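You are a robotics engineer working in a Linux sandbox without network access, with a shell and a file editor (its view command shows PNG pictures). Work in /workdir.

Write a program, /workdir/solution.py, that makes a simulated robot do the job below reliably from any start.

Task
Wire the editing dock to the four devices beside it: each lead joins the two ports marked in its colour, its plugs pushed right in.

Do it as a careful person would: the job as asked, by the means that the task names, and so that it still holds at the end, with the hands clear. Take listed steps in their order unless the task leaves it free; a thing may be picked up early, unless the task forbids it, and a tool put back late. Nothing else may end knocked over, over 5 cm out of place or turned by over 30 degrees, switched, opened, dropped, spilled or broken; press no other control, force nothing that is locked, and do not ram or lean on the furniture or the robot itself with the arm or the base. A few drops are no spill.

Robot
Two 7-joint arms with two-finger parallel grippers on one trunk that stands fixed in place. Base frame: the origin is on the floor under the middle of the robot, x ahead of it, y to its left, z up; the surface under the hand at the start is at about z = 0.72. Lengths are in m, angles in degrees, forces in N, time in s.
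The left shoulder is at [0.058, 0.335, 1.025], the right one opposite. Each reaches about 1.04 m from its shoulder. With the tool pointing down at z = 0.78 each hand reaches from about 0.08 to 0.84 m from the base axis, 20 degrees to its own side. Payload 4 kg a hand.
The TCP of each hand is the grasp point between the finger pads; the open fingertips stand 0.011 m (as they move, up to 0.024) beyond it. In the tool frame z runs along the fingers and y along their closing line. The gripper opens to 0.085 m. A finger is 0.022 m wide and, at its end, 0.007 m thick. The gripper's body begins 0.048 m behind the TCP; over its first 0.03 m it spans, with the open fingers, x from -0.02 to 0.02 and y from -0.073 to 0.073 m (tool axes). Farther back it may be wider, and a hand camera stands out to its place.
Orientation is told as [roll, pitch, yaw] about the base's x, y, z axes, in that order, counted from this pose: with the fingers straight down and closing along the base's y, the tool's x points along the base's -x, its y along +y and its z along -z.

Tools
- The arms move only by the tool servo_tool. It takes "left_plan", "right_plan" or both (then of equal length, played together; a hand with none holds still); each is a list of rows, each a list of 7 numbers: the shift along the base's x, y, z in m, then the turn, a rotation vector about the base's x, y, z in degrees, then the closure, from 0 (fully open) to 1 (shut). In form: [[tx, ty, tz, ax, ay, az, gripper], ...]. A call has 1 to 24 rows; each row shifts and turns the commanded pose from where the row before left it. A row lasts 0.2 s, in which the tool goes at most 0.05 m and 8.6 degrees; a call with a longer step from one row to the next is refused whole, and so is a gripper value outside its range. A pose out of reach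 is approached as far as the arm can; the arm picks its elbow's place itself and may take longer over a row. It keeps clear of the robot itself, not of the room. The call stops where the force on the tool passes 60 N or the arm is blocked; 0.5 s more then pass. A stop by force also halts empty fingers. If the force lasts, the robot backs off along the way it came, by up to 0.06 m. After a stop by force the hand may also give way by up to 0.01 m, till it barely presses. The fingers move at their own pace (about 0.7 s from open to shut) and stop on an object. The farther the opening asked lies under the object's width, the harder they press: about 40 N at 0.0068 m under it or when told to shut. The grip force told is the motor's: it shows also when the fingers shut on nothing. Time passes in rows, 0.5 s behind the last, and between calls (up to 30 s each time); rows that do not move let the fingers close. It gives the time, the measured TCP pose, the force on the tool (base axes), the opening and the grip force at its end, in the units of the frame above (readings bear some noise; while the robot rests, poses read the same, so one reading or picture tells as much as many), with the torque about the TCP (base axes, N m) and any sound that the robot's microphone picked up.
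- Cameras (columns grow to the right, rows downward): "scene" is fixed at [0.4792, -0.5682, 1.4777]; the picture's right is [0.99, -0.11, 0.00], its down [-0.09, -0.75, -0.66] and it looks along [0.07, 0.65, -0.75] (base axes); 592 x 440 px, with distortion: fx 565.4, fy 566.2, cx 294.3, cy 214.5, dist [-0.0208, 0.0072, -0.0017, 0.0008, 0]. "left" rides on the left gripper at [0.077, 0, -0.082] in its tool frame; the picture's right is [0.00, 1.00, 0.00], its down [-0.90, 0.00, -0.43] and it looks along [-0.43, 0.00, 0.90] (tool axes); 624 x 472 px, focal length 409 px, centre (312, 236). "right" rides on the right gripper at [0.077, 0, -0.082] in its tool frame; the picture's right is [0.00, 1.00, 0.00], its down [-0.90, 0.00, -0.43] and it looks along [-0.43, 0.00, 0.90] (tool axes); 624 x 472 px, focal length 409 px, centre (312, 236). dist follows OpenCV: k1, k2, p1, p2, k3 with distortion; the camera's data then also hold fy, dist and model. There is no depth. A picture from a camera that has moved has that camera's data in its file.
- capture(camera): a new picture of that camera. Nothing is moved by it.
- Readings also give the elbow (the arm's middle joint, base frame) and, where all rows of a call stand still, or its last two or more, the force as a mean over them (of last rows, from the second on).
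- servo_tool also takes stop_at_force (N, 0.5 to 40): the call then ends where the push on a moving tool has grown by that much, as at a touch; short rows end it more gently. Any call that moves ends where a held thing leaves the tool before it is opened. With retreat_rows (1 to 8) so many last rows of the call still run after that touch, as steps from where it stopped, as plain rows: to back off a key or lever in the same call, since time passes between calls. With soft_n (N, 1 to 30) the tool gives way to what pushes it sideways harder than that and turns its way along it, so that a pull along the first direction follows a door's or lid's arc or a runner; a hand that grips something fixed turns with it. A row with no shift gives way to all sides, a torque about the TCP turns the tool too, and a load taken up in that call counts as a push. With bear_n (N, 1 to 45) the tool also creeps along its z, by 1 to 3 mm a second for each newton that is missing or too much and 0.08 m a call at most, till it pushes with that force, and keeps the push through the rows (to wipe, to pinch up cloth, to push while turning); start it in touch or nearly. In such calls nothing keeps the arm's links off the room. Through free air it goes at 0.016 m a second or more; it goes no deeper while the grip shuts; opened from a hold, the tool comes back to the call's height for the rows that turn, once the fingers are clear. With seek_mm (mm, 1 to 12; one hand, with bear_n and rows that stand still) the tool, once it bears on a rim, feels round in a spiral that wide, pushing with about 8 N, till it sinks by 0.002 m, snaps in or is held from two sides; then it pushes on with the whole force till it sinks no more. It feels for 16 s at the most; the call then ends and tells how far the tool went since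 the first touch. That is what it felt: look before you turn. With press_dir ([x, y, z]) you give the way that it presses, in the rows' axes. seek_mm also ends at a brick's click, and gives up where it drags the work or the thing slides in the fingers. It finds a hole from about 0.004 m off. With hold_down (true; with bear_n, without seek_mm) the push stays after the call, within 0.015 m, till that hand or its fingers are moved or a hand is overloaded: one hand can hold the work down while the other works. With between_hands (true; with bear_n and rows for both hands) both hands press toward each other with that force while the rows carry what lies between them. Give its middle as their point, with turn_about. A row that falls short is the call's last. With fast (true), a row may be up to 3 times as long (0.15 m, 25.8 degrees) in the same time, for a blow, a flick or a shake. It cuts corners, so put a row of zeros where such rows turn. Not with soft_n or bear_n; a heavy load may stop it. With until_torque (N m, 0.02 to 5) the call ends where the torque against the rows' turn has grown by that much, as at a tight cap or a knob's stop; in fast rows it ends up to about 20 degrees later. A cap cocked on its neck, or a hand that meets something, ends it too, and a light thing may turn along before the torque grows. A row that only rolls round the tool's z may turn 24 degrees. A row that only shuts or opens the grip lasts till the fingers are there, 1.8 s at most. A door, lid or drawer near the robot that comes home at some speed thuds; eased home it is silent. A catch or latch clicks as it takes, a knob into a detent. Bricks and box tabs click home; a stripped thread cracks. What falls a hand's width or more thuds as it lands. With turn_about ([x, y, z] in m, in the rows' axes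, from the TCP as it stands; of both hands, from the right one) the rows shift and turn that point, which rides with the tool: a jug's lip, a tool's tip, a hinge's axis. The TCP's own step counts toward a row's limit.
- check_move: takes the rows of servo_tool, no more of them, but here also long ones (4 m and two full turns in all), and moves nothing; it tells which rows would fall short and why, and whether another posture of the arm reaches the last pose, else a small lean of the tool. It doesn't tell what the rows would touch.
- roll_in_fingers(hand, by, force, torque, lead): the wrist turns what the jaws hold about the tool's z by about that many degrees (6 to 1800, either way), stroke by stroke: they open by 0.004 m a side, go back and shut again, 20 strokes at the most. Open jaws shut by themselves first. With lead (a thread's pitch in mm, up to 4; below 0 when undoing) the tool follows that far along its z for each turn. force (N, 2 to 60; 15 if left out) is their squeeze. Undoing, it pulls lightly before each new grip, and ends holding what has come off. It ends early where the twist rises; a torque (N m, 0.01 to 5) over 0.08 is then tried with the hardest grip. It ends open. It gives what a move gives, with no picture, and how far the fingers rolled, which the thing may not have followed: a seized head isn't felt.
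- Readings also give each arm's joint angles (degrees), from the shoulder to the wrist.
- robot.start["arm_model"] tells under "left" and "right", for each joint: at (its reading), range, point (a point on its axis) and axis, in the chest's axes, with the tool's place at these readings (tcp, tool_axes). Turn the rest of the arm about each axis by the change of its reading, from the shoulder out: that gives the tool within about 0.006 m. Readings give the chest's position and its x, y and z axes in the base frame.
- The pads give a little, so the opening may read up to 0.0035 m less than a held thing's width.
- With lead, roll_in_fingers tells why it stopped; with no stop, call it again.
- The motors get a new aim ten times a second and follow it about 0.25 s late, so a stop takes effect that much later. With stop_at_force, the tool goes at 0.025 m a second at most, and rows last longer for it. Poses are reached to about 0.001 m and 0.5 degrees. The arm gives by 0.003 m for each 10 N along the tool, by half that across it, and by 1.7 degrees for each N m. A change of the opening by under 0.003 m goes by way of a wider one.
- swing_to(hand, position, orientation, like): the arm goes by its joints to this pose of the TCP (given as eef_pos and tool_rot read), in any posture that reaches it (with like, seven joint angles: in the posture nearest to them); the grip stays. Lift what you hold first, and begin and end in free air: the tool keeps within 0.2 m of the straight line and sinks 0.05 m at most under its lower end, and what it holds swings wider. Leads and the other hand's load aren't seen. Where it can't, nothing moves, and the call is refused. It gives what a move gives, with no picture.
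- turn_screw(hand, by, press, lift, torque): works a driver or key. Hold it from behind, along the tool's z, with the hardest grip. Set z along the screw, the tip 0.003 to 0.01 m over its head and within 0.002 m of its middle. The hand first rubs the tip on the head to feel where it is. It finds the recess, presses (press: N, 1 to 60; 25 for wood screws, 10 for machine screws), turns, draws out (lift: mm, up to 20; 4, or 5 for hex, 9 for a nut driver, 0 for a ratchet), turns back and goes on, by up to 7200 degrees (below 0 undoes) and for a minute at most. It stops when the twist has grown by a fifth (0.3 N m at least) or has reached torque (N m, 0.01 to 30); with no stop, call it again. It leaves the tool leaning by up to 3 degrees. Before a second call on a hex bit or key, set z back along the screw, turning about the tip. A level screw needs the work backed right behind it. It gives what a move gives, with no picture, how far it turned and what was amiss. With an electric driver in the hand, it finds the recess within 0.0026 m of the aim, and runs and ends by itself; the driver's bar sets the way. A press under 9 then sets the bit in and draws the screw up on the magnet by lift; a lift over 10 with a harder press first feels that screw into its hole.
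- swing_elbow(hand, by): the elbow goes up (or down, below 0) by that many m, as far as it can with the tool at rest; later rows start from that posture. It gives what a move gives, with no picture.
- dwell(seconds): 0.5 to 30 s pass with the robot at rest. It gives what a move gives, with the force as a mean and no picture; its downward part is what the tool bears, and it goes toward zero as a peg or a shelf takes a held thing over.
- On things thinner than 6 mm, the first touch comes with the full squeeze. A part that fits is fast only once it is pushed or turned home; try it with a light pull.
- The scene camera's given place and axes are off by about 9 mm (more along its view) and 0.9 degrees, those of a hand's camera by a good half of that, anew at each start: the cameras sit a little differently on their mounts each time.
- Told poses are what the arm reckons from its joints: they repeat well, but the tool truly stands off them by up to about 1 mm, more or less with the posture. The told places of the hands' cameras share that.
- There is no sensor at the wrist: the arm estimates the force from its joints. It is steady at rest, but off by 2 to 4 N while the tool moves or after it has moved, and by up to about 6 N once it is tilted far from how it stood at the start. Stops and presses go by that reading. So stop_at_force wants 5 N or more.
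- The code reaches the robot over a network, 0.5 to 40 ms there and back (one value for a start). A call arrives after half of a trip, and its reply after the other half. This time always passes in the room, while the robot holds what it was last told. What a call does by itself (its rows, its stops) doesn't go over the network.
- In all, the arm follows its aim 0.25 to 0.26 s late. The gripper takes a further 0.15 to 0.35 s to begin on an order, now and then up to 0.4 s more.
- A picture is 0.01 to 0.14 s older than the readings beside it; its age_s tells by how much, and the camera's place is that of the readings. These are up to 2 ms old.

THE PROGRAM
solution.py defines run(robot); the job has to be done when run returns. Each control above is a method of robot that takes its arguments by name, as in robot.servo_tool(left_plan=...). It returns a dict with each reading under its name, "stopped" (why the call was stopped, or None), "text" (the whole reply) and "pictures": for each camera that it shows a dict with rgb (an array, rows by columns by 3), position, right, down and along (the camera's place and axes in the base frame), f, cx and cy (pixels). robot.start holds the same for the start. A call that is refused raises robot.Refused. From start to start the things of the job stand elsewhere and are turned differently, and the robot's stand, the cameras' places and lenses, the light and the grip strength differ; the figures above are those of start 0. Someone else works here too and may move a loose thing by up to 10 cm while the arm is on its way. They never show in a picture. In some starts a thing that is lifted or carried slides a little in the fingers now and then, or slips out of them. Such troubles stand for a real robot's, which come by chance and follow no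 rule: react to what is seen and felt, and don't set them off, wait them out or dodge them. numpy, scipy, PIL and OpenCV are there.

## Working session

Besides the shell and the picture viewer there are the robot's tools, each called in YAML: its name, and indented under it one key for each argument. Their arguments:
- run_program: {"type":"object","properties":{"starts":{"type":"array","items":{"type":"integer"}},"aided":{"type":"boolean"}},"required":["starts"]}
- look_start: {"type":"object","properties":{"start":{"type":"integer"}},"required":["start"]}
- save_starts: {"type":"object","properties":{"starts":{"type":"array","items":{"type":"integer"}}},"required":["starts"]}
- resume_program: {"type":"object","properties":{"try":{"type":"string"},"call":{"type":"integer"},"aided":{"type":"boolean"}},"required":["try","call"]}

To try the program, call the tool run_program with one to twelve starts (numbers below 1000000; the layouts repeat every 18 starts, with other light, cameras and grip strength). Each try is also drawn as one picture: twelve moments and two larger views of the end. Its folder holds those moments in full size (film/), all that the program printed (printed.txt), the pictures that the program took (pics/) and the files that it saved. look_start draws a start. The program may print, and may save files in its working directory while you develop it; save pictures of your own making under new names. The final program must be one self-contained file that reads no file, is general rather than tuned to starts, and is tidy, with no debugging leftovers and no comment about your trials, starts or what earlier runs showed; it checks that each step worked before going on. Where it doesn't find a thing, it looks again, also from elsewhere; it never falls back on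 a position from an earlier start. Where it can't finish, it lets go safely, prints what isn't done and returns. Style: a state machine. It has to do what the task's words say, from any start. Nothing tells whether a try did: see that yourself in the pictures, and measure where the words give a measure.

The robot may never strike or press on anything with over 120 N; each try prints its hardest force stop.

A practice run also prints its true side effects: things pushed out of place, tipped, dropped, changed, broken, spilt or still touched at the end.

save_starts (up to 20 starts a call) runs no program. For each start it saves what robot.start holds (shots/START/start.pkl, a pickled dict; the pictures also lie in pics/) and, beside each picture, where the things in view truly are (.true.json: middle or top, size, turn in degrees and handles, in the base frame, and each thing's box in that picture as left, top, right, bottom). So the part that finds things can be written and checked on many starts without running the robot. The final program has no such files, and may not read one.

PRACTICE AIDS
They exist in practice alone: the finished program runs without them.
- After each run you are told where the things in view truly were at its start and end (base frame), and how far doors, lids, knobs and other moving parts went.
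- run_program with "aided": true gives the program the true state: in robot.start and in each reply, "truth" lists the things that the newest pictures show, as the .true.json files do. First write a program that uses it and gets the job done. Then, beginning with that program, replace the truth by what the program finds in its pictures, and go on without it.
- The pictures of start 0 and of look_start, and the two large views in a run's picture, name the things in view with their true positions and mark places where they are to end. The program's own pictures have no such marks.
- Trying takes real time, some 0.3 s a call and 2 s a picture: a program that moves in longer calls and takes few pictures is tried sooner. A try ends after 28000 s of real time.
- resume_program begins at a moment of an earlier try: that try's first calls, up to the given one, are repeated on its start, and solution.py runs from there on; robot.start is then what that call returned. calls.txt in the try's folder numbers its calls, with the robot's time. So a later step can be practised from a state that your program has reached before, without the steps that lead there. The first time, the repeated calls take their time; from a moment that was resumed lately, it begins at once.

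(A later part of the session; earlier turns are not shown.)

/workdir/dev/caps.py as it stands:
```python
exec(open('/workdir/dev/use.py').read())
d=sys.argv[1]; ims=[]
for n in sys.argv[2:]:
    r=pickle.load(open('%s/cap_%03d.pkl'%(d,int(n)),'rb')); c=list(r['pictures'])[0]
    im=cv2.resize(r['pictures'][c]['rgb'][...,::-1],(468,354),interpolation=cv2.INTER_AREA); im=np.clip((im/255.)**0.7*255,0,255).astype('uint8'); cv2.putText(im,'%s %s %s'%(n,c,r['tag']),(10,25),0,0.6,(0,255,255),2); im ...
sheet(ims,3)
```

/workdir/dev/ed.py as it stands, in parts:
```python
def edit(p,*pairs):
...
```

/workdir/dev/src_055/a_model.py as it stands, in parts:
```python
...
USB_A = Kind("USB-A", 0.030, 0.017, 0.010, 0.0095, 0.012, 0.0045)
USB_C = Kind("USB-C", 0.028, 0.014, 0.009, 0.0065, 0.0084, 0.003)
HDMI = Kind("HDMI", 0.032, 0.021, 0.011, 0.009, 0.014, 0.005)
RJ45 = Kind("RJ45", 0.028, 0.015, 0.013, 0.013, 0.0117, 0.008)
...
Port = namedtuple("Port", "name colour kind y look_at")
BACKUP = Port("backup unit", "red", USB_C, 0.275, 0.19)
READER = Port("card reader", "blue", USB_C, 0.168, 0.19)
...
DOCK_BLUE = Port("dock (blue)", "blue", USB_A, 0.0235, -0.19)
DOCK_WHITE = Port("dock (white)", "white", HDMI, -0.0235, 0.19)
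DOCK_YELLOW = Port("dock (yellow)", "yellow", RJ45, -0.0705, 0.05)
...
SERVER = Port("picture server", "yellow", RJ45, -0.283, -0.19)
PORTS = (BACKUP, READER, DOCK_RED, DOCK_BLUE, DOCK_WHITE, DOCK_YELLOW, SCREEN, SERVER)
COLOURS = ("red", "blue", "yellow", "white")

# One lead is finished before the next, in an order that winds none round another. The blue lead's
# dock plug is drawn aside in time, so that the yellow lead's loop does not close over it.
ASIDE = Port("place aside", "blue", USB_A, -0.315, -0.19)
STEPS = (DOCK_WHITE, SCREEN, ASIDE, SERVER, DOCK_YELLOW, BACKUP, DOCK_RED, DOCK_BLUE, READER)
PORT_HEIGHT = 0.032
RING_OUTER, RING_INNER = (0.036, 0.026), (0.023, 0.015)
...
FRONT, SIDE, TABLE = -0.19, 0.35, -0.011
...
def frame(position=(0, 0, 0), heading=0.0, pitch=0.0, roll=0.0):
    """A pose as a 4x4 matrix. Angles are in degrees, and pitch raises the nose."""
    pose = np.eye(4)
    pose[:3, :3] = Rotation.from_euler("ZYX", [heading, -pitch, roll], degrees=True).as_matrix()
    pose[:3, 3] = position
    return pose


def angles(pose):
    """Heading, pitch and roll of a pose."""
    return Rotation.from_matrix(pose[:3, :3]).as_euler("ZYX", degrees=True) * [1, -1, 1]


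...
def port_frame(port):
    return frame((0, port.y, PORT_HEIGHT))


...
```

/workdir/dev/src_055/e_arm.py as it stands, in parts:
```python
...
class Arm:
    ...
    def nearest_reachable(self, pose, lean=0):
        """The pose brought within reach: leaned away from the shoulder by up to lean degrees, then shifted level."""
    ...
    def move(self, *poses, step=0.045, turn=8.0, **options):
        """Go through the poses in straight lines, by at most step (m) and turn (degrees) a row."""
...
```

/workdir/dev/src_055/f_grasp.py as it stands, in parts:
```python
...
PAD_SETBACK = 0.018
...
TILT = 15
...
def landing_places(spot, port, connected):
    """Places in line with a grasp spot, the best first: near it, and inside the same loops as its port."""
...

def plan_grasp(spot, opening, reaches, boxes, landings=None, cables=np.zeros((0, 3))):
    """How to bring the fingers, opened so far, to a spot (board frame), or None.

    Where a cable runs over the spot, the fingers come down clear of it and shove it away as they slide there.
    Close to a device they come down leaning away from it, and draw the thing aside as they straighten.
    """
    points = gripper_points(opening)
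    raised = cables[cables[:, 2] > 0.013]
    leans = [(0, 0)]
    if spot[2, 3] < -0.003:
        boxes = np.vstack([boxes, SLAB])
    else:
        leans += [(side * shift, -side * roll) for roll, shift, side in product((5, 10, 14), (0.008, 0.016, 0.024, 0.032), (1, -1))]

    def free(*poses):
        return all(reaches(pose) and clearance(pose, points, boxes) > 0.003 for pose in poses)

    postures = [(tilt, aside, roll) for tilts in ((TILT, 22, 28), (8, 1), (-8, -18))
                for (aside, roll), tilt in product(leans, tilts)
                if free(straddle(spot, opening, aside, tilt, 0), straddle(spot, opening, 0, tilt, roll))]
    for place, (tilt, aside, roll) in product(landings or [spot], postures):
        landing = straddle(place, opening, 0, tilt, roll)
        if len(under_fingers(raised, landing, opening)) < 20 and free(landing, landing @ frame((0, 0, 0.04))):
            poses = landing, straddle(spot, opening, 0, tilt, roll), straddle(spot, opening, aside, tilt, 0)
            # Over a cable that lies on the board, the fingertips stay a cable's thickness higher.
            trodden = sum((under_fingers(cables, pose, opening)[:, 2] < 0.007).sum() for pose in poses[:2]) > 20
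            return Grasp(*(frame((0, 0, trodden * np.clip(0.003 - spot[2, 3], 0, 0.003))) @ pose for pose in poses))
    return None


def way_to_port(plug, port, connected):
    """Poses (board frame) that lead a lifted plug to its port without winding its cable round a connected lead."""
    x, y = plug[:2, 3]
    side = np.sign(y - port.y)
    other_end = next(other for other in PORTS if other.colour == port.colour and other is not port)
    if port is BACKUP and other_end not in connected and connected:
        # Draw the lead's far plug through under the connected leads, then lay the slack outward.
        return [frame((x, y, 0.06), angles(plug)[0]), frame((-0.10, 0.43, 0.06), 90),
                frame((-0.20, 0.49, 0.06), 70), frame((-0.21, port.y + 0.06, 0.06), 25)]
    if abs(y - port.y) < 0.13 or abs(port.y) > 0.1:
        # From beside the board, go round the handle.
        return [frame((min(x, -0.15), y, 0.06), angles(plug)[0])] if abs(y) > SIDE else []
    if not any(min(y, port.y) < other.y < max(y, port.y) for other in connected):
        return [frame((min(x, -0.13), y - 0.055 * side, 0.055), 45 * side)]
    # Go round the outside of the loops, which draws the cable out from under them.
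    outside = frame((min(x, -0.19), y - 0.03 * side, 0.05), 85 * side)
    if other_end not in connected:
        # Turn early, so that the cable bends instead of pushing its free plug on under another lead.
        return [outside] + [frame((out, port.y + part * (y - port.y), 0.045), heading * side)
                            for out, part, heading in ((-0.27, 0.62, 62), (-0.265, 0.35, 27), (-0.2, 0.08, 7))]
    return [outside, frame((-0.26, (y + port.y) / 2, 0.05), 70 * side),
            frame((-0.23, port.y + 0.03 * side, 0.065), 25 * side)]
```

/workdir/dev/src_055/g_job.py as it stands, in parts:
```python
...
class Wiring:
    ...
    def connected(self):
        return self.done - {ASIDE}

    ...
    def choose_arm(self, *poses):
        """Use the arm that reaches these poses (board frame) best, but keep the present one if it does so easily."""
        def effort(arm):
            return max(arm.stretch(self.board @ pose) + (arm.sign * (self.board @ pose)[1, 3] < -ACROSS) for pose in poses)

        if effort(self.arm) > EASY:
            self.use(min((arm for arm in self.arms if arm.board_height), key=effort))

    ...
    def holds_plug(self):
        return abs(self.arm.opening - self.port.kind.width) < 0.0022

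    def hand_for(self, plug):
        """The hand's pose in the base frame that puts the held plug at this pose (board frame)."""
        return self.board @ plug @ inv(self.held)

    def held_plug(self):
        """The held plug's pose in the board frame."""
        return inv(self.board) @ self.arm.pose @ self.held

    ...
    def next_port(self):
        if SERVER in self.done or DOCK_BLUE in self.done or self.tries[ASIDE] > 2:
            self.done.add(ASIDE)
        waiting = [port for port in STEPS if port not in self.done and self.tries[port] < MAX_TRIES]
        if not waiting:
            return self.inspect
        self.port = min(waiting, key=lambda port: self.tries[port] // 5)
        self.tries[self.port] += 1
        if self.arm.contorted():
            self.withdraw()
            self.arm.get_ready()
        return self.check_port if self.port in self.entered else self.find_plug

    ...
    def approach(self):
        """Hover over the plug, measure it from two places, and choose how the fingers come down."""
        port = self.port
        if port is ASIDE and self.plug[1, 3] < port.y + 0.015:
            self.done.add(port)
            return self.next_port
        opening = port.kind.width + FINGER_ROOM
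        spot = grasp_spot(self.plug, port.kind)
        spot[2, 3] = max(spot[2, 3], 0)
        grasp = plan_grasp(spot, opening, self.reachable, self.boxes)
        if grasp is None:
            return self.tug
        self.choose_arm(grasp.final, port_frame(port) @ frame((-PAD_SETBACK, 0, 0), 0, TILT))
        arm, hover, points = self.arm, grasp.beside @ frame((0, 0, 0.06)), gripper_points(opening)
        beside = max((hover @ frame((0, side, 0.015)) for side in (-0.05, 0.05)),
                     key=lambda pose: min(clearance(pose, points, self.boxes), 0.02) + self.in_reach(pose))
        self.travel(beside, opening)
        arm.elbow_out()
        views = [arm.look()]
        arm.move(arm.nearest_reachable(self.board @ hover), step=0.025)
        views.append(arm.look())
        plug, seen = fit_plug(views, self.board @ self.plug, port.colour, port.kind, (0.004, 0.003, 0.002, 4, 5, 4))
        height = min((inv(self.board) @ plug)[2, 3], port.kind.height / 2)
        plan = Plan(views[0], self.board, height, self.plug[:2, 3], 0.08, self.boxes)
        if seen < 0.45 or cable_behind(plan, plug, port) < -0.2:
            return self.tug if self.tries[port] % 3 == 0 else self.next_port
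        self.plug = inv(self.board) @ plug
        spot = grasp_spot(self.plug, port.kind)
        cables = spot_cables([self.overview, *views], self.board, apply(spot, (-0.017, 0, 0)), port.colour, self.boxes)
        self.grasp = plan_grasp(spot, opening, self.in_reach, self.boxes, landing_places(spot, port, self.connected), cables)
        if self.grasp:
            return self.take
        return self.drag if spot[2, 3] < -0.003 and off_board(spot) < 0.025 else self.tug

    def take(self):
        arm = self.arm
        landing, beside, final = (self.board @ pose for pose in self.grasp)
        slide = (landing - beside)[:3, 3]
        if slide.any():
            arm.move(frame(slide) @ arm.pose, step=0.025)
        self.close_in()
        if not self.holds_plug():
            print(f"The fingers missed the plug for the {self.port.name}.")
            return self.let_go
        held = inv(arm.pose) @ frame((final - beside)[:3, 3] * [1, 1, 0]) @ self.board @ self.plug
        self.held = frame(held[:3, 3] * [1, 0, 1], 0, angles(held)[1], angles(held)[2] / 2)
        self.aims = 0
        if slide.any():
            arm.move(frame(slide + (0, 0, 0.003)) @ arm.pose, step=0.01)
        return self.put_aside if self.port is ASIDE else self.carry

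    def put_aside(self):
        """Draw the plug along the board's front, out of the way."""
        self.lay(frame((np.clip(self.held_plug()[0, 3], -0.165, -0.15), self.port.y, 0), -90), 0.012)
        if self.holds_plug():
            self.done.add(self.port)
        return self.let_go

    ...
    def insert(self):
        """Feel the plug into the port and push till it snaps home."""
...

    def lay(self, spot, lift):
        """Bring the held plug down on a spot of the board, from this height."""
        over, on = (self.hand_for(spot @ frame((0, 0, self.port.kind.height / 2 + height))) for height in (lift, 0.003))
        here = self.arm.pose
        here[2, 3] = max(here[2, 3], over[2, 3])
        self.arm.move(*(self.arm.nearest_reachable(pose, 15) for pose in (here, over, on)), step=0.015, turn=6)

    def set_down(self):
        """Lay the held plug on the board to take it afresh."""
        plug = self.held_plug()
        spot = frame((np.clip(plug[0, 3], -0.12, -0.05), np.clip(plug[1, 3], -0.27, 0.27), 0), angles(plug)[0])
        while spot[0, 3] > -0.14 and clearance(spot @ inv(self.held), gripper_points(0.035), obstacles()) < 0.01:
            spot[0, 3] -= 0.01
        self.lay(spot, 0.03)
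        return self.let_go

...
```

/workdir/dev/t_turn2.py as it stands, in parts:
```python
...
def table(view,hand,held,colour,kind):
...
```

View /workdir/view/a.png

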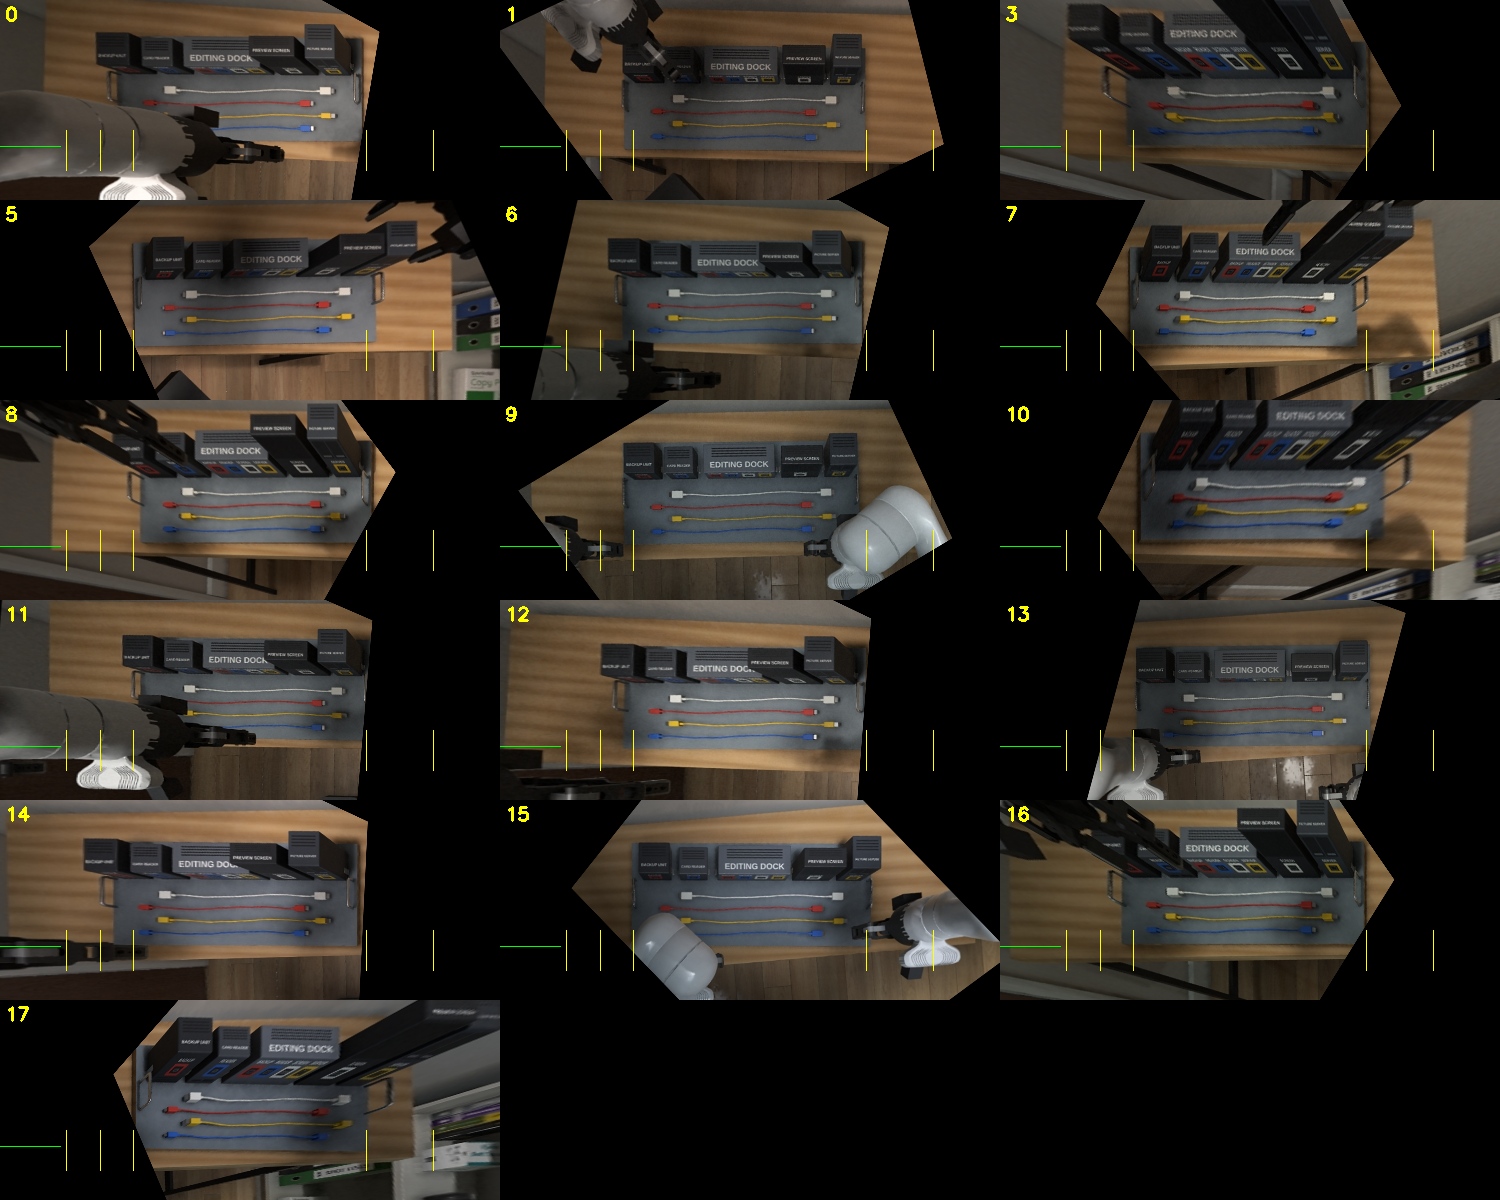

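```bash
cd /workdir; python - <<'E'
import sys; sys.path.insert(0,'dev')
from ed import edit
edit('src/a_model.py',
(('BACKUP = Port(','PORTS = ('),'''BACKUP = Port("backup unit", "red", USB_C, 0.275, 0.33)
READER = Port("card reader", "blue", USB_C, 0.168, 0.33)
DOCK_RED = Port("dock (red)", "red", USB_A, 0.0705, 0.05)
DOCK_BLUE = Port("dock (blue)", "blue", USB_A, 0.0235, 0.05)
DOCK_WHITE = Port("dock (white)", "white", HDMI, -0.0235, 0.13)
DOCK_YELLOW = Port("dock (yellow)", "yellow", RJ45, -0.0705, 0.05)
SCREEN = Port("preview screen", "white", HDMI, -0.1725, -0.19)
SERVER = Port("picture server", "yellow", RJ45, -0.283, -0.19)
'''),
(('# One lead is finished','PORT_HEIGHT ='),'''# The order winds no lead round another and keeps all of them over the table. For that, the blue and
# the red lead are drawn aside, to their own half of the board, before loops close over their plugs.
BLUE_ASIDE = Port("place aside (blue)", "blue", USB_C, 0.46, 0.19)
RED_ASIDE = Port("place aside (red)", "red", USB_C, 0.47, 0.19)
STEPS = (BLUE_ASIDE, SERVER, DOCK_YELLOW, RED_ASIDE, SCREEN, DOCK_WHITE, DOCK_RED, DOCK_BLUE, READER, BACKUP)
'''))
edit('src/f_grasp.py',
(('    if port is BACKUP and other_end','    if abs(y - port.y) < 0.13'),''))
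edit('src/g_job.py',
("return self.done - {ASIDE}","return self.done.intersection(PORTS)"),
("""        if SERVER in self.done or DOCK_BLUE in self.done or self.tries[ASIDE] > 2:
            self.done.add(ASIDE)
""","""        self.done.update(step for step in (BLUE_ASIDE, RED_ASIDE) if self.tries[step] > 3)
"""),
("if port is ASIDE and self.plug[1, 3] < port.y + 0.015:","if port not in PORTS and self.plug[1, 3] > port.y - 0.02:"),
("return self.put_aside if self.port is ASIDE else self.carry","return self.carry if self.port in PORTS else self.put_aside"),
(('    def put_aside','        if self.holds_plug():\n            self.done.add'),'''    def put_aside(self):
        """Draw the lead along the board's front, past the handle, and lay its plug on the table."""
        x, y = self.held_plug()[:2, 3]
        lane = -0.155 if self.port is BLUE_ASIDE else -0.118
        self.lay(frame((lane, self.port.y, TABLE), 90), 0.03, frame((min(x, -0.125), max(y, 0.29), 0.025), 90))
'''),
(('    def lay(self','    def set_down'),'''    def lay(self, spot, lift, *way):
        """Bring the held plug down on a spot (board frame) from this height, by way of these poses."""
        over, on = (self.hand_for(spot @ frame((0, 0, self.port.kind.height / 2 + height))) for height in (lift, 0.003))
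        here = self.arm.pose
        here[2, 3] = max(here[2, 3], over[2, 3])
        poses = (here, *map(self.hand_for, way), over, on)
        self.arm.move(*(self.arm.nearest_reachable(pose, 15) for pose in poses), step=0.015, turn=6)

'''),
("self.choose_arm(grasp.final, port_frame(port) @ frame((-PAD_SETBACK, 0, 0), 0, TILT))","self.choose_arm(grasp.final, port_frame(port) @ frame((-PAD_SETBACK, 0, 0), 0, TILT) if port in PORTS else grasp.final)"),
)
E
grep -n ASIDE src/*.py; sed -n '/^def way_to_port/,$p' src/f_grasp.py; bash dev/build.sh
```

```text
src/a_model.py:42:BLUE_ASIDE = Port("place aside (blue)", "blue", USB_C, 0.46, 0.19)
src/a_model.py:43:RED_ASIDE = Port("place aside (red)", "red", USB_C, 0.47, 0.19)
src/a_model.py:44:STEPS = (BLUE_ASIDE, SERVER, DOCK_YELLOW, RED_ASIDE, SCREEN, DOCK_WHITE, DOCK_RED, DOCK_BLUE, READER, BACKUP)
src/g_job.py:225:        self.done.update(step for step in (BLUE_ASIDE, RED_ASIDE) if self.tries[step] > 3)
src/g_job.py:321:        lane = -0.155 if self.port is BLUE_ASIDE else -0.118
def way_to_port(plug, port, connected):
    """Poses (board frame) that lead a lifted plug to its port without winding its cable round a connected lead."""
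    x, y = plug[:2, 3]
    side = np.sign(y - port.y)
    other_end = next(other for other in PORTS if other.colour == port.colour and other is not port)
    if abs(y - port.y) < 0.13 or abs(port.y) > 0.1:
        # From beside the board, go round the handle.
        return [frame((min(x, -0.15), y, 0.06), angles(plug)[0])] if abs(y) > SIDE else []
    if not any(min(y, port.y) < other.y < max(y, port.y) for other in connected):
        return [frame((min(x, -0.13), y - 0.055 * side, 0.055), 45 * side)]
    # Go round the outside of the loops, which draws the cable out from under them.
    outside = frame((min(x, -0.19), y - 0.03 * side, 0.05), 85 * side)
    if other_end not in connected:
        # Turn early, so that the cable bends instead of pushing its free plug on under another lead.
        return [outside] + [frame((out, port.y + part * (y - port.y), 0.045), heading * side)
                            for out, part, heading in ((-0.27, 0.62, 62), (-0.265, 0.35, 27), (-0.2, 0.08, 7))]
    return [outside, frame((-0.26, (y + port.y) / 2, 0.05), 70 * side),
            frame((-0.23, port.y + 0.03 * side, 0.065), 25 * side)]
```

run_program:
  starts: [8100,8101]

```text
start 8100: the program ran to its end; ended at 488 s after 355 calls; force stops 0; side effects: none; picture: runs/056_start8100/film.png
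truly, at the start (base frame, m): red lead middle [0.64, 0.059, 0.733]; red plug middle [0.652, -0.162, 0.736], turned -177.0 degrees; red plug middle [0.628, 0.277, 0.735], turned 3.0 degrees; blue lead middle [0.568, 0.055, 0.733]; blue plug middle [0.58, -0.165, 0.736], turned -177.0 degrees; blue plug middle [0.556, 0.273, 0.735], turned 3.0 degrees; white lead middle [0.679, 0.0, 0.734]; white plug middle [0.667, 0.218, 0.736], turned 3.0 degrees; white plug middle [0.691, -0.219, 0.736], turned -177.0 degrees; yellow lead middle [0.607, -0.004, 0.734]; yellow plug middle [0.595, 0.218, 0.737], turned 3.0 degrees; yellow plug middle [0.62, -0.226, 0.737], turned -177.0 degrees; dock board middle [0.684, 0.03, 0.788], turned -87.0 degrees
truly, at the end (base frame, m): red lead middle [0.592, 0.2, 0.745]; red plug middle [0.704, 0.101, 0.763], turned -87.0 degrees; red plug middle [0.693, 0.306, 0.762], turned -87.0 degrees; blue lead middle [0.59, 0.125, 0.746]; blue plug middle [0.707, 0.055, 0.763], turned -87.0 degrees; blue plug middle [0.699, 0.199, 0.762], turned -87.0 degrees; white lead middle [0.617, -0.035, 0.749]; white plug middle [0.708, 0.008, 0.763], turned -88.0 degrees; white plug middle [0.717, -0.14, 0.763], turned -87.0 degrees; yellow lead middle [0.613, -0.146, 0.746]; yellow plug middle [0.715, -0.039, 0.763], turned -87.0 degrees; yellow plug middle [0.727, -0.251, 0.763], turned -87.0 degrees
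The plug for the card reader has swung in the fingers.
All four leads are connected.

start 8101: the program ran to its end; ended at 432 s after 307 calls; force stops 0; side effects: none; picture: runs/056_start8101/film.png
truly, at the start (base frame, m): red lead middle [0.409, 0.47, 0.733]; red plug middle [0.567, 0.316, 0.736], turned -134.0 degrees; red plug middle [0.253, 0.622, 0.735], turned 46.0 degrees; blue lead middle [0.359, 0.418, 0.733]; blue plug middle [0.517, 0.265, 0.736], turned -134.0 degrees; blue plug middle [0.202, 0.57, 0.735], turned 46.0 degrees; white lead middle [0.478, 0.453, 0.734]; white plug middle [0.321, 0.605, 0.736], turned 46.0 degrees; white plug middle [0.635, 0.301, 0.736], turned -134.0 degrees; yellow lead middle [0.428, 0.402, 0.734]; yellow plug middle [0.268, 0.557, 0.737], turned 46.0 degrees; yellow plug middle [0.588, 0.247, 0.737], turned -134.0 degrees; dock board middle [0.461, 0.478, 0.788], turned -44.0 degrees
truly, at the end (base frame, m): red lead middle [0.278, 0.541, 0.745]; red plug middle [0.427, 0.545, 0.763], turned -44.0 degrees; red plug middle [0.28, 0.687, 0.762], turned -44.0 degrees; blue lead middle [0.328, 0.485, 0.746]; blue plug middle [0.461, 0.512, 0.762], turned -44.0 degrees; blue plug middle [0.357, 0.613, 0.762], turned -44.0 degrees; white lead middle [0.455, 0.385, 0.749]; white plug middle [0.494, 0.479, 0.763], turned -45.0 degrees; white plug middle [0.601, 0.375, 0.763], turned -44.0 degrees; yellow lead middle [0.528, 0.301, 0.746]; yellow plug middle [0.531, 0.449, 0.763], turned -44.0 degrees; yellow plug middle [0.683, 0.301, 0.763], turned -44.0 degrees; dock board middle [0.461, 0.479, 0.788], turned -44.0 degrees
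All four leads are connected.
```

```bash
cd /workdir; for d in runs/056*; do echo "## $d"; grep -E "^=====|^take|^carry|^let_go|^>>|^set_down|^insert|fit .* 2 seen" $d/log.txt | cut -c1-150; done; grep -A3 -E "^=====" runs/056_start8100/log.txt | grep pic | tr '\n' ' '
```

```text
## runs/056_start8100
===== place aside (blue) try 1
   fit blue USB-C 2 seen 0.82 at [-154.3  264.7    5. ] [90.6 -2.1  1.6] moved [-0.6  0.7  0.7] [ 0.8 -1.8  1.7] 
take left t=94 c=68 slide -0 aside 0 tilt 15 roll 0 [ -50  -73 -149]
let_go left t=106 c=75 w 0.0139 at [-154.6  441.2   -4. ] [89.9 16.9 -0.9]
===== picture server try 1
   fit yellow RJ45 2 seen 1.00 at [-118.1 -264.5    6.4] [-89.8  -1.8  -0.7] moved [-0.8 -0.3  0.2] [-0.1 -1.8 -1.5] 
take right t=122 c=87 slide 0 aside 0 tilt 15 roll 0 [ -52  -80 -140]
carry right t=128 c=91 w 0.0149 held [17.7 -0.  -2.8] [  0.  -17.2  -0.3] dev [0.2 0.2 0.2] [-0.2  0.4 -0.1]
insert right t=134 c=95 w 0.0151 held [17.8 -0.2 -2.6] [ -0.1 -16.7   0. ] [-66 -56 -62]
>> Connected: picture server.
===== dock (yellow) try 1
   fit yellow RJ45 2 seen 0.96 at [-123.7  101.3    6. ] [82.  -1.8 -1. ] moved [ 0.   0.9 -0.4] [ 0.7 -2.6  0.2] 
take left t=161 c=115 slide 0 aside 0 tilt 15 roll 0 [ -47  -82 -144]
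carry left t=166 c=119 w 0.0151 held [18.1  0.  -3.7] [  0.  -16.6  -0.5] dev [-0.3 -0.5  0.9] [ 0.4 -0.2  0. ]
insert left t=172 c=124 w 0.0151 held [16.7 -0.  -3.2] [ -0.3 -16.   -0.6] [-58 -69 -80]
>> Connected: dock (yellow).
===== place aside (red) try 1
   fit red USB-C 2 seen 0.99 at [-82.6 265.    4.8] [89.8 -1.  -0.9] moved [-0.3  0.9  0.6] [ 0.2 -0.7 -0.9] 
take left t=198 c=142 slide 0 aside 0 tilt 15 roll 0 [ -43  -76 -137]
let_go left t=208 c=147 w 0.0139 at [-117.7  452.2   -5. ] [90.1 16.2  0.4]
===== preview screen try 1
   fit white HDMI 2 seen 0.90 at [ -46.2 -264.1    6.6] [-89.6  -0.4  -0.2] moved [-1.4 -0.6  1.1] [ 0.5 -0.9 -0.6] 
take right t=226 c=160 slide 0 aside -24 tilt 15 roll 14 [ -54  -71 -148]
carry right t=236 c=165 w 0.0211 held [17.9 -0.  -3.2] [  0.  -15.5  -0.2] dev [0.  0.1 0.6] [0.2 0.1 0.1]
insert right t=241 c=169 w 0.0211 held [16.5 -0.3 -3.4] [ -0.4 -15.6   0.7] [-68 -64 -71]
>> Connected: preview screen.
===== dock (white) try 1
   fit white HDMI 2 seen 0.97 at [-45.2 208.4   6. ] [87.7 -1.4  1.3] moved [-0.9  1.   1.2] [ 0.6 -0.5  1. ] 
take left t=268 c=190 slide -0 aside 8 tilt 15 roll -10 [ -39  -66 -143]
carry left t=275 c=194 w 0.0211 held [18.3  0.  -4.2] [  0.  -16.4   0.7] dev [-0.5 -0.2  1.2] [ 0.2  0.  -0.1]
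insert left t=281 c=199 w 0.0211 held [19.5  0.2 -5.3] [  0.6 -17.3   1.2] [-54 -62 -81]
>> Connected: dock (white).
===== dock (red) try 1
   fit red USB-A 2 seen 0.95 at [-137.2    2.     4.9] [-94.8  -0.8   0.9] moved [0.7 0.6 0. ] [ 0.4 -1.3  0.8] 
take left t=307 c=220 slide -35 aside 0 tilt 15 roll 0 [-82 -73  30]
carry left t=318 c=227 w 0.0168 held [16.8 -0.  -6.4] [  0.  -16.1   0.4] dev [-33.2  -0.   11.3] [-0.1  0.3  0.2]
insert left t=324 c=231 w 0.0173 held [15.8  0.1 -5.5] [ -0.3 -14.7   0. ] [-62 -62 -81]
>> Connected: dock (red).
===== dock (blue) try 1
   fit blue USB-A 2 seen 1.00 at [-156.2  -20.5    5.1] [-90.7  -1.4   0.7] moved [0.  0.8 0.5] [ 0.  -0.9  0.8] 
take left t=347 c=250 slide 0 aside 0 tilt 15 roll 0 [-84 -72  18]
carry left t=352 c=254 w 0.0173 held [17.  -0.  -7.2] [ -0.  -16.4   0.3] dev [-0.1  0.2  0.6] [ 0.  -0.   0.1]
insert left t=358 c=258 w 0.0173 held [16.4 -0.  -7.1] [ -0.7 -16.7  -1.1] [-67 -68 -83]
>> Connected: dock (blue).
===== card reader try 1
   fit blue USB-C 2 seen 0.84 at [-158.9  403.2   -7. ] [ 88.5 -10.2   1.6] moved [-0.1  0.7 -0.2] [-0.5 -9.6  1.3] 
take left t=383 c=277 slide 0 aside 0 tilt 15 roll 0 [ -55  -70 -141]
carry left t=390 c=282 w 0.0139 held [16.4  0.  -8.4] [  0.  -25.1   1. ] dev [ 0.2 -0.6  0.8] [-0.4 -0.1 -0.3]
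>> The plug for the card reader has swung in the fingers.
set_down left t=398 c=287 
let_go left t=400 c=288 w 0.0139 at [-106.7  165.1   11.1] [ 0.7 -0.  -0.7]
===== card reader try 2
   fit blue USB-C 2 seen 0.99 at [-87.5 168.    4.9] [ 0.8 -4.5 -0.9] moved [0.6 2.  0.5] [-1.3 -3.4 -0.9] 
take left t=412 c=299 slide -0 aside 0 tilt 15 roll 0 [-63 -58 -79]
carry left t=417 c=303 w 0.0139 held [16.4  0.  -7.3] [  0.  -19.6  -0.3] dev [ 0.4 -0.1  0.5] [-0.5  0.1 -0.2]
insert left t=420 c=307 w 0.0139 held [17.   0.1 -7.7] [  0.1 -20.1  -0.5] [-60 -55 -83]
>> Connected: card reader.
===== backup unit try 1
   fit red USB-C 2 seen 0.95 at [-122.3  453.5   -6.4] [80.1 -4.8  1. ] moved [-0.8  0.8  0.4] [-0.2 -3.9  0.9] 
take left t=443 c=325 slide 0 aside 0 tilt 15 roll 0 [ -46  -63 -122]
carry left t=449 c=329 w 0.0139 held [17.3  0.  -5.8] [  0.  -19.7   0.5] dev [-0.1  0.   0.5] [-0.2 -0.2 -0. ]
insert left t=455 c=334 w 0.0139 held [17.5  0.1 -5.7] [ -0.2 -19.4   0.6] [-57 -45 -74]
>> Connected: backup unit.
>> All four leads are connected.
## runs/056_start8101
===== place aside (blue) try 1
   fit blue USB-C 2 seen 0.97 at [-153.6  264.3    5.5] [91.  -2.9  4.6] moved [-1.  -0.1  1.1] [ 1.2 -2.7  4.5] 
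take left t=64 c=43 slide 0 aside 0 tilt 15 roll -0 [ -56  -51 -164]
let_go left t=74 c=48 w 0.0140 at [-155.5  441.8   -4. ] [90.9 18.1 -2.6]
===== picture server try 1
   fit yellow RJ45 2 seen 1.00 at [-117.7 -264.8    5.8] [-89.6  -2.3  -1. ] moved [-0.5 -0.4 -0.4] [-0.2 -2.6 -1.7] 
take left t=92 c=60 slide 0 aside -0 tilt 15 roll 0 [-91 -74 -20]
carry left t=100 c=65 w 0.0151 held [18.3 -0.  -3.3] [  0.  -17.3  -0.6] dev [-0.5  0.2  0.3] [-0.2  0.   0.1]
insert left t=105 c=69 w 0.0148 held [17.1 -0.1 -1.8] [  0.2 -13.4  -0.1] [ -77  -86 -117]
>> Connected: picture server.
===== dock (yellow) try 1
   fit yellow RJ45 2 seen 0.96 at [-121.9   98.8    6.7] [81.4 -1.7 -0.8] moved [-0.9 -0.5  0.3] [ 0.5 -2.3  0.3] 
take left t=132 c=90 slide 0 aside 0 tilt 15 roll 0 [ -51  -56 -169]
carry left t=139 c=95 w 0.0148 held [18.6  0.  -2.9] [  0.  -16.6  -0.5] dev [-0.6  0.1  0.7] [-0.4 -0.1  0.2]
insert left t=147 c=101 w 0.0151 held [18.5  0.1 -2.2] [  0.3 -14.9   0.3] [ -65  -60 -123]
>> Connected: dock (yellow).
===== place aside (red) try 1
   fit red USB-C 2 seen 1.00 at [-81.7 264.8   4.9] [90.  -1.4 -0.3] moved [-0.4  0.3  0.7] [ 0.7 -1.1 -0.2] 
take left t=171 c=120 slide -0 aside -0 tilt 15 roll 0 [ -66  -67 -160]
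let_go left t=182 c=125 w 0.0140 at [-118.2  451.5   -4.4] [90.1 16.   0.3]
===== preview screen try 1
   fit white HDMI 2 seen 0.99 at [ -45.7 -265.6    4.9] [-89.3  -1.   -0.5] moved [ 0.5  0.1 -0.5] [ 0.4 -1.1 -0.5] 
take left t=199 c=136 slide 0 aside -24 tilt 22 roll 14 [-81 -61 -33]
carry left t=206 c=140 w 0.0212 held [16.7  0.  -6.8] [  0.  -23.2  -0.2] dev [-0.2 -0.4 -0.5] [-0.   0.2  0. ]
insert left t=212 c=144 w 0.0212 held [16.7 -0.  -7.3] [ -0.2 -23.7   0.5] [ -73  -81 -131]
>> Connected: preview screen.
===== dock (white) try 1
   fit white HDMI 2 seen 0.82 at [-44.4 206.3   6.2] [89.4 -1.5  0.7] moved [-0.8 -0.6  1. ] [-0.1 -1.5  0.6] 
take left t=236 c=163 slide 0 aside 16 tilt 15 roll -10 [ -61  -60 -175]
carry left t=243 c=167 w 0.0209 held [18.2  0.  -3. ] [ -0.  -16.2   0.6] dev [-0.4 -0.4  0.1] [-0.2 -0.3 -0.6]
insert left t=252 c=173 w 0.0212 held [21.7  0.  -3.7] [ -0.  -17.3   0.5] [ -65  -55 -122]
>> Connected: dock (white).
===== dock (red) try 1
   fit red USB-A 2 seen 0.95 at [-137.8    1.     4.6] [-93.2  -1.    1.2] moved [-0.  -0.9 -0.1] [-0.5 -1.1  0.9] 
take left t=276 c=192 slide -33 aside 0 tilt 22 roll 0 [-100  -76   -4]
carry left t=286 c=199 w 0.0167 held [ 14.9  -0.  -11.4] [  0.  -23.3   0.4] dev [-32.    0.4  16.3] [-0.   0.3  0.4]
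insert left t=292 c=203 w 0.0167 held [ 13.8  -0.2 -11.2] [ -0.1 -23.3  -0.2] [ -89  -85 -120]
>> Connected: dock (red).
===== dock (blue) try 1
   fit blue USB-A 2 seen 0.84 at [-155.5  -11.6    5.1] [-90.   -2.1  -1.5] moved [-0.5 -0.8  0.4] [-0.5 -1.9 -1.9] 
take left t=317 c=222 slide 0 aside 0 tilt 15 roll 0 [-111  -91  -18]
carry left t=323 c=226 w 0.0173 held [16.9 -0.  -7. ] [ -0.  -16.9  -0.6] dev [-0.1  0.3  0.4] [ 0.1 -0.2 -0.3]
insert left t=328 c=230 w 0.0173 held [16.6 -0.3 -7.1] [ -0.6 -17.6  -0.1] [ -97  -98 -124]
>> Connected: dock (blue).
===== card reader try 1
   fit blue USB-C 2 seen 0.83 at [-159.3  402.3   -6.7] [ 88.9 -10.1   2.2] moved [-0.3 -0.1  0.1] [-0.4 -9.6  1.9] 
take left t=354 c=248 slide -0 aside 0 tilt 15 roll 0 [ -78  -71 -148]
carry left t=360 c=252 w 0.0140 held [16.2  0.  -8. ] [  0.  -25.2   1.1] dev [ 0.4 -0.5  0.4] [ 0.   0.1 -0. ]
insert left t=367 c=257 w 0.0140 held [16.7  0.3 -8.6] [  0.3 -26.1   0.7] [-85 -67 -93]
>> Connected: card reader.
===== backup unit try 1
   fit red USB-C 2 seen 0.95 at [-122.   454.4   -7. ] [80.  -4.9  0.5] moved [ 0.4 -0.1 -0.2] [ 0.6 -3.9  0.4] 
take left t=394 c=277 slide 0 aside 0 tilt 15 roll 0 [ -80  -73 -128]
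carry left t=400 c=281 w 0.0140 held [17.1  0.  -5.3] [ -0.  -19.9   0.3] dev [ 0.1 -0.1 -0.1] [ 0.  -0.  -0.2]
insert left t=407 c=286 w 0.0140 held [17.3  0.  -4.8] [ -0.1 -18.3  -0.4] [-87 -61 -68]
>> Connected: backup unit.
>> All four leads are connected.
   pic 16 left ===== picture server try 1    pic 19 right    pic 24 left    pic 29 left    pic 32 right    pic 37 left    pic 42 left    pic 47 left    pic 52 left    pic 56 left    pic 61 left 
```

```bash
cd /workdir; python dev/caps.py runs/056_start8100 24 29 32 37 42 47 52 55 61 65 66 67
```

```text
(no output)
```

View /workdir/view/a.png

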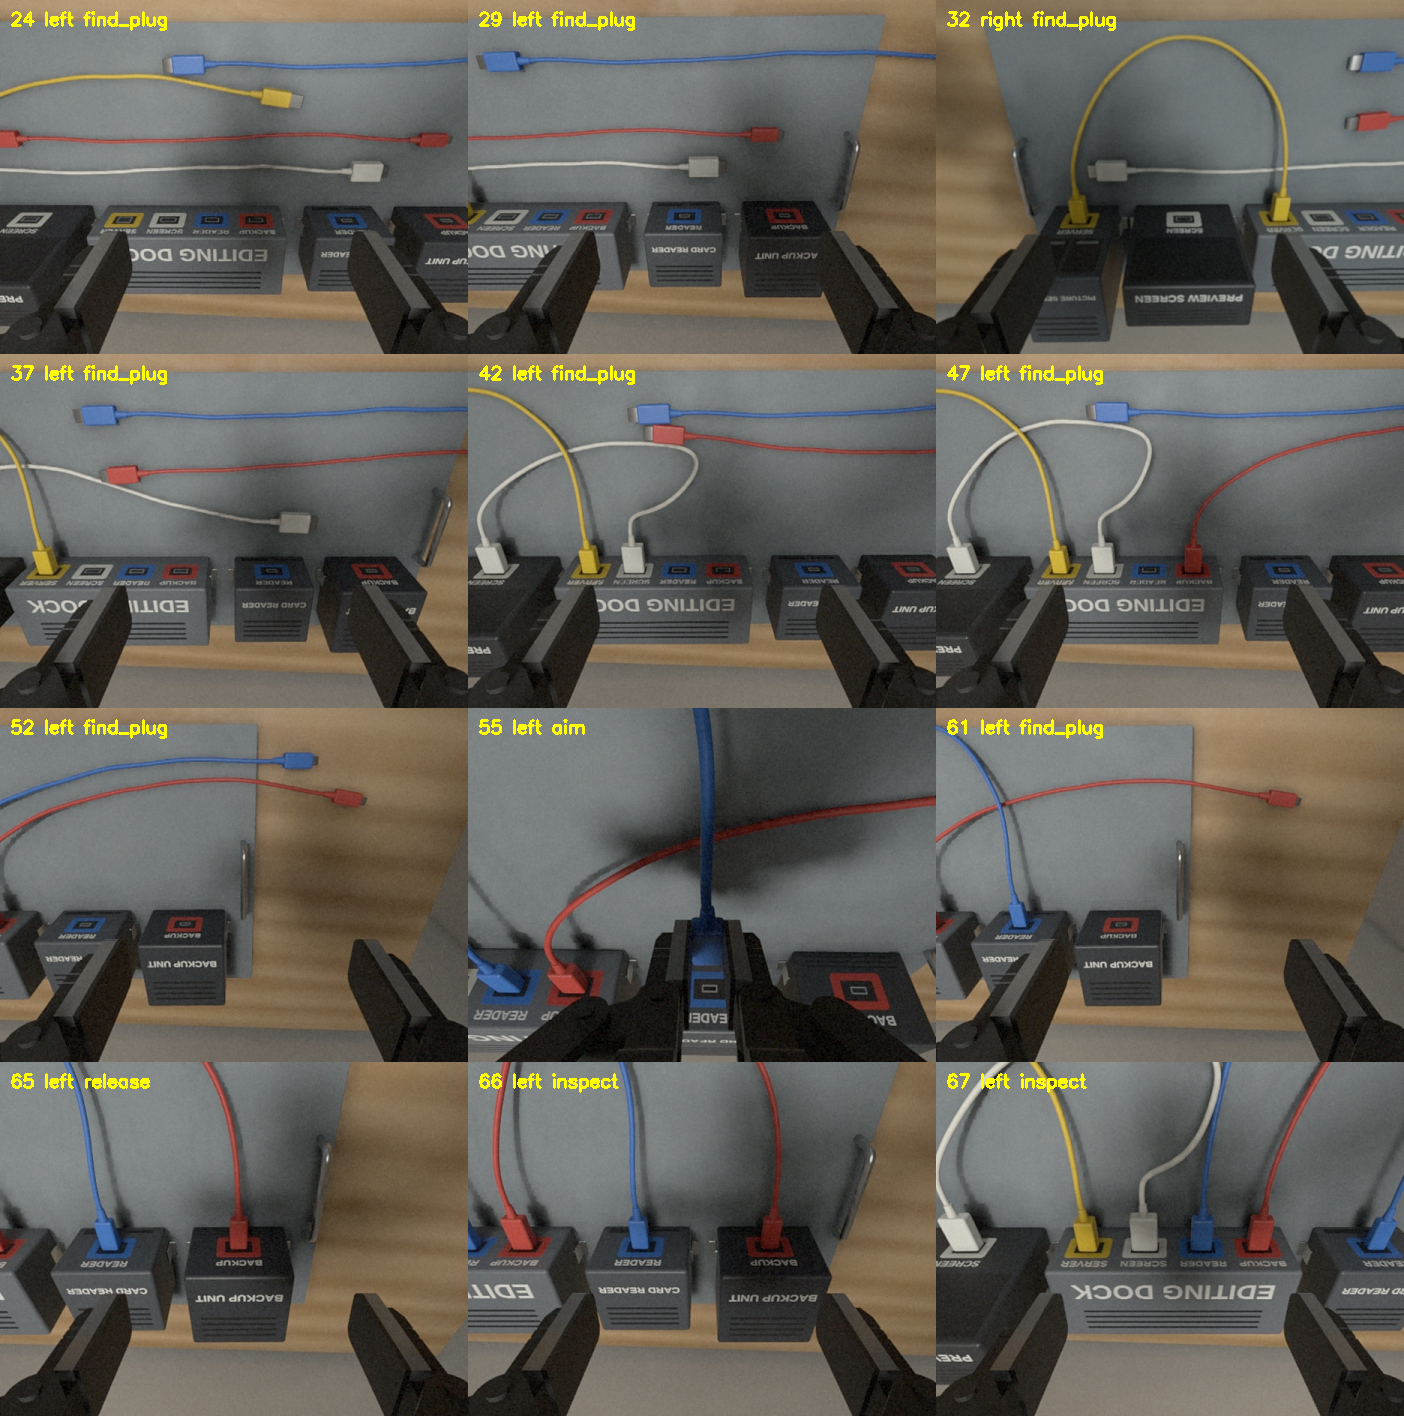

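```bash
cd /workdir; python - <<'E'
import sys; sys.path.insert(0,'dev')
from ed import edit
edit('src/a_model.py',
("STEPS = (BLUE_ASIDE, SERVER, DOCK_YELLOW, RED_ASIDE, SCREEN, DOCK_WHITE, DOCK_RED,","STEPS = (BLUE_ASIDE, SERVER, DOCK_YELLOW, SCREEN, DOCK_WHITE, RED_ASIDE, DOCK_RED,"),
('"blue", USB_C, 0.46, 0.19)','"blue", USB_C, 0.47, 0.19)'),
('"red", USB_C, 0.47, 0.19)','"red", USB_C, 0.48, 0.19)'),
("HDMI, -0.0235, 0.13)","HDMI, -0.0235, 0.19)"),
("are drawn aside, to their own half of the board, before loops close over their plugs.","are drawn aside, till their dock plugs lie in their own half of the board."))
edit('src/f_grasp.py',
("def plan_grasp(spot, opening, reaches, boxes, landings=None, cables=np.zeros((0, 3))):","def plan_grasp(spot, opening, reaches, boxes, landings=None, cables=np.zeros((0, 3)), dip=0):"),
("""draw the thing aside as they straighten.
""","""draw the thing aside as they straighten.
    For a plug whose nose dips by so many degrees, the hand is tilted that much less.
"""),
("""                for (aside, roll), tilt in product(leans, tilts)
""","""                for (aside, roll), tilt in product(leans, np.subtract(tilts, dip))
"""),
(('    other_end = next','    if abs(y - port.y) < 0.13'),''),
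(('    outside = frame((min(x, -0.19)','            frame((-0.23, port.y'),'''    return [frame((min(x, -0.19), y - 0.03 * side, 0.05), 85 * side), frame((-0.26, (y + port.y) / 2, 0.05), 70 * side),
'''),
("y - 0.055 * side, 0.055), 45 * side)]","y - 0.055 * side, 0.075), 45 * side)]"))
edit('src/g_job.py',
("""        self.grasp = plan_grasp(spot, opening, self.in_reach, self.boxes, landing_places(spot, port, self.connected), cables)
""","""        landings, dip = landing_places(spot, port, self.connected), np.clip(-angles(self.plug)[1] - 2, 0, 14)
        self.grasp = plan_grasp(spot, opening, self.in_reach, self.boxes, landings, cables, dip)
"""))
E
bash dev/build.sh
```

```text
(no output)
```

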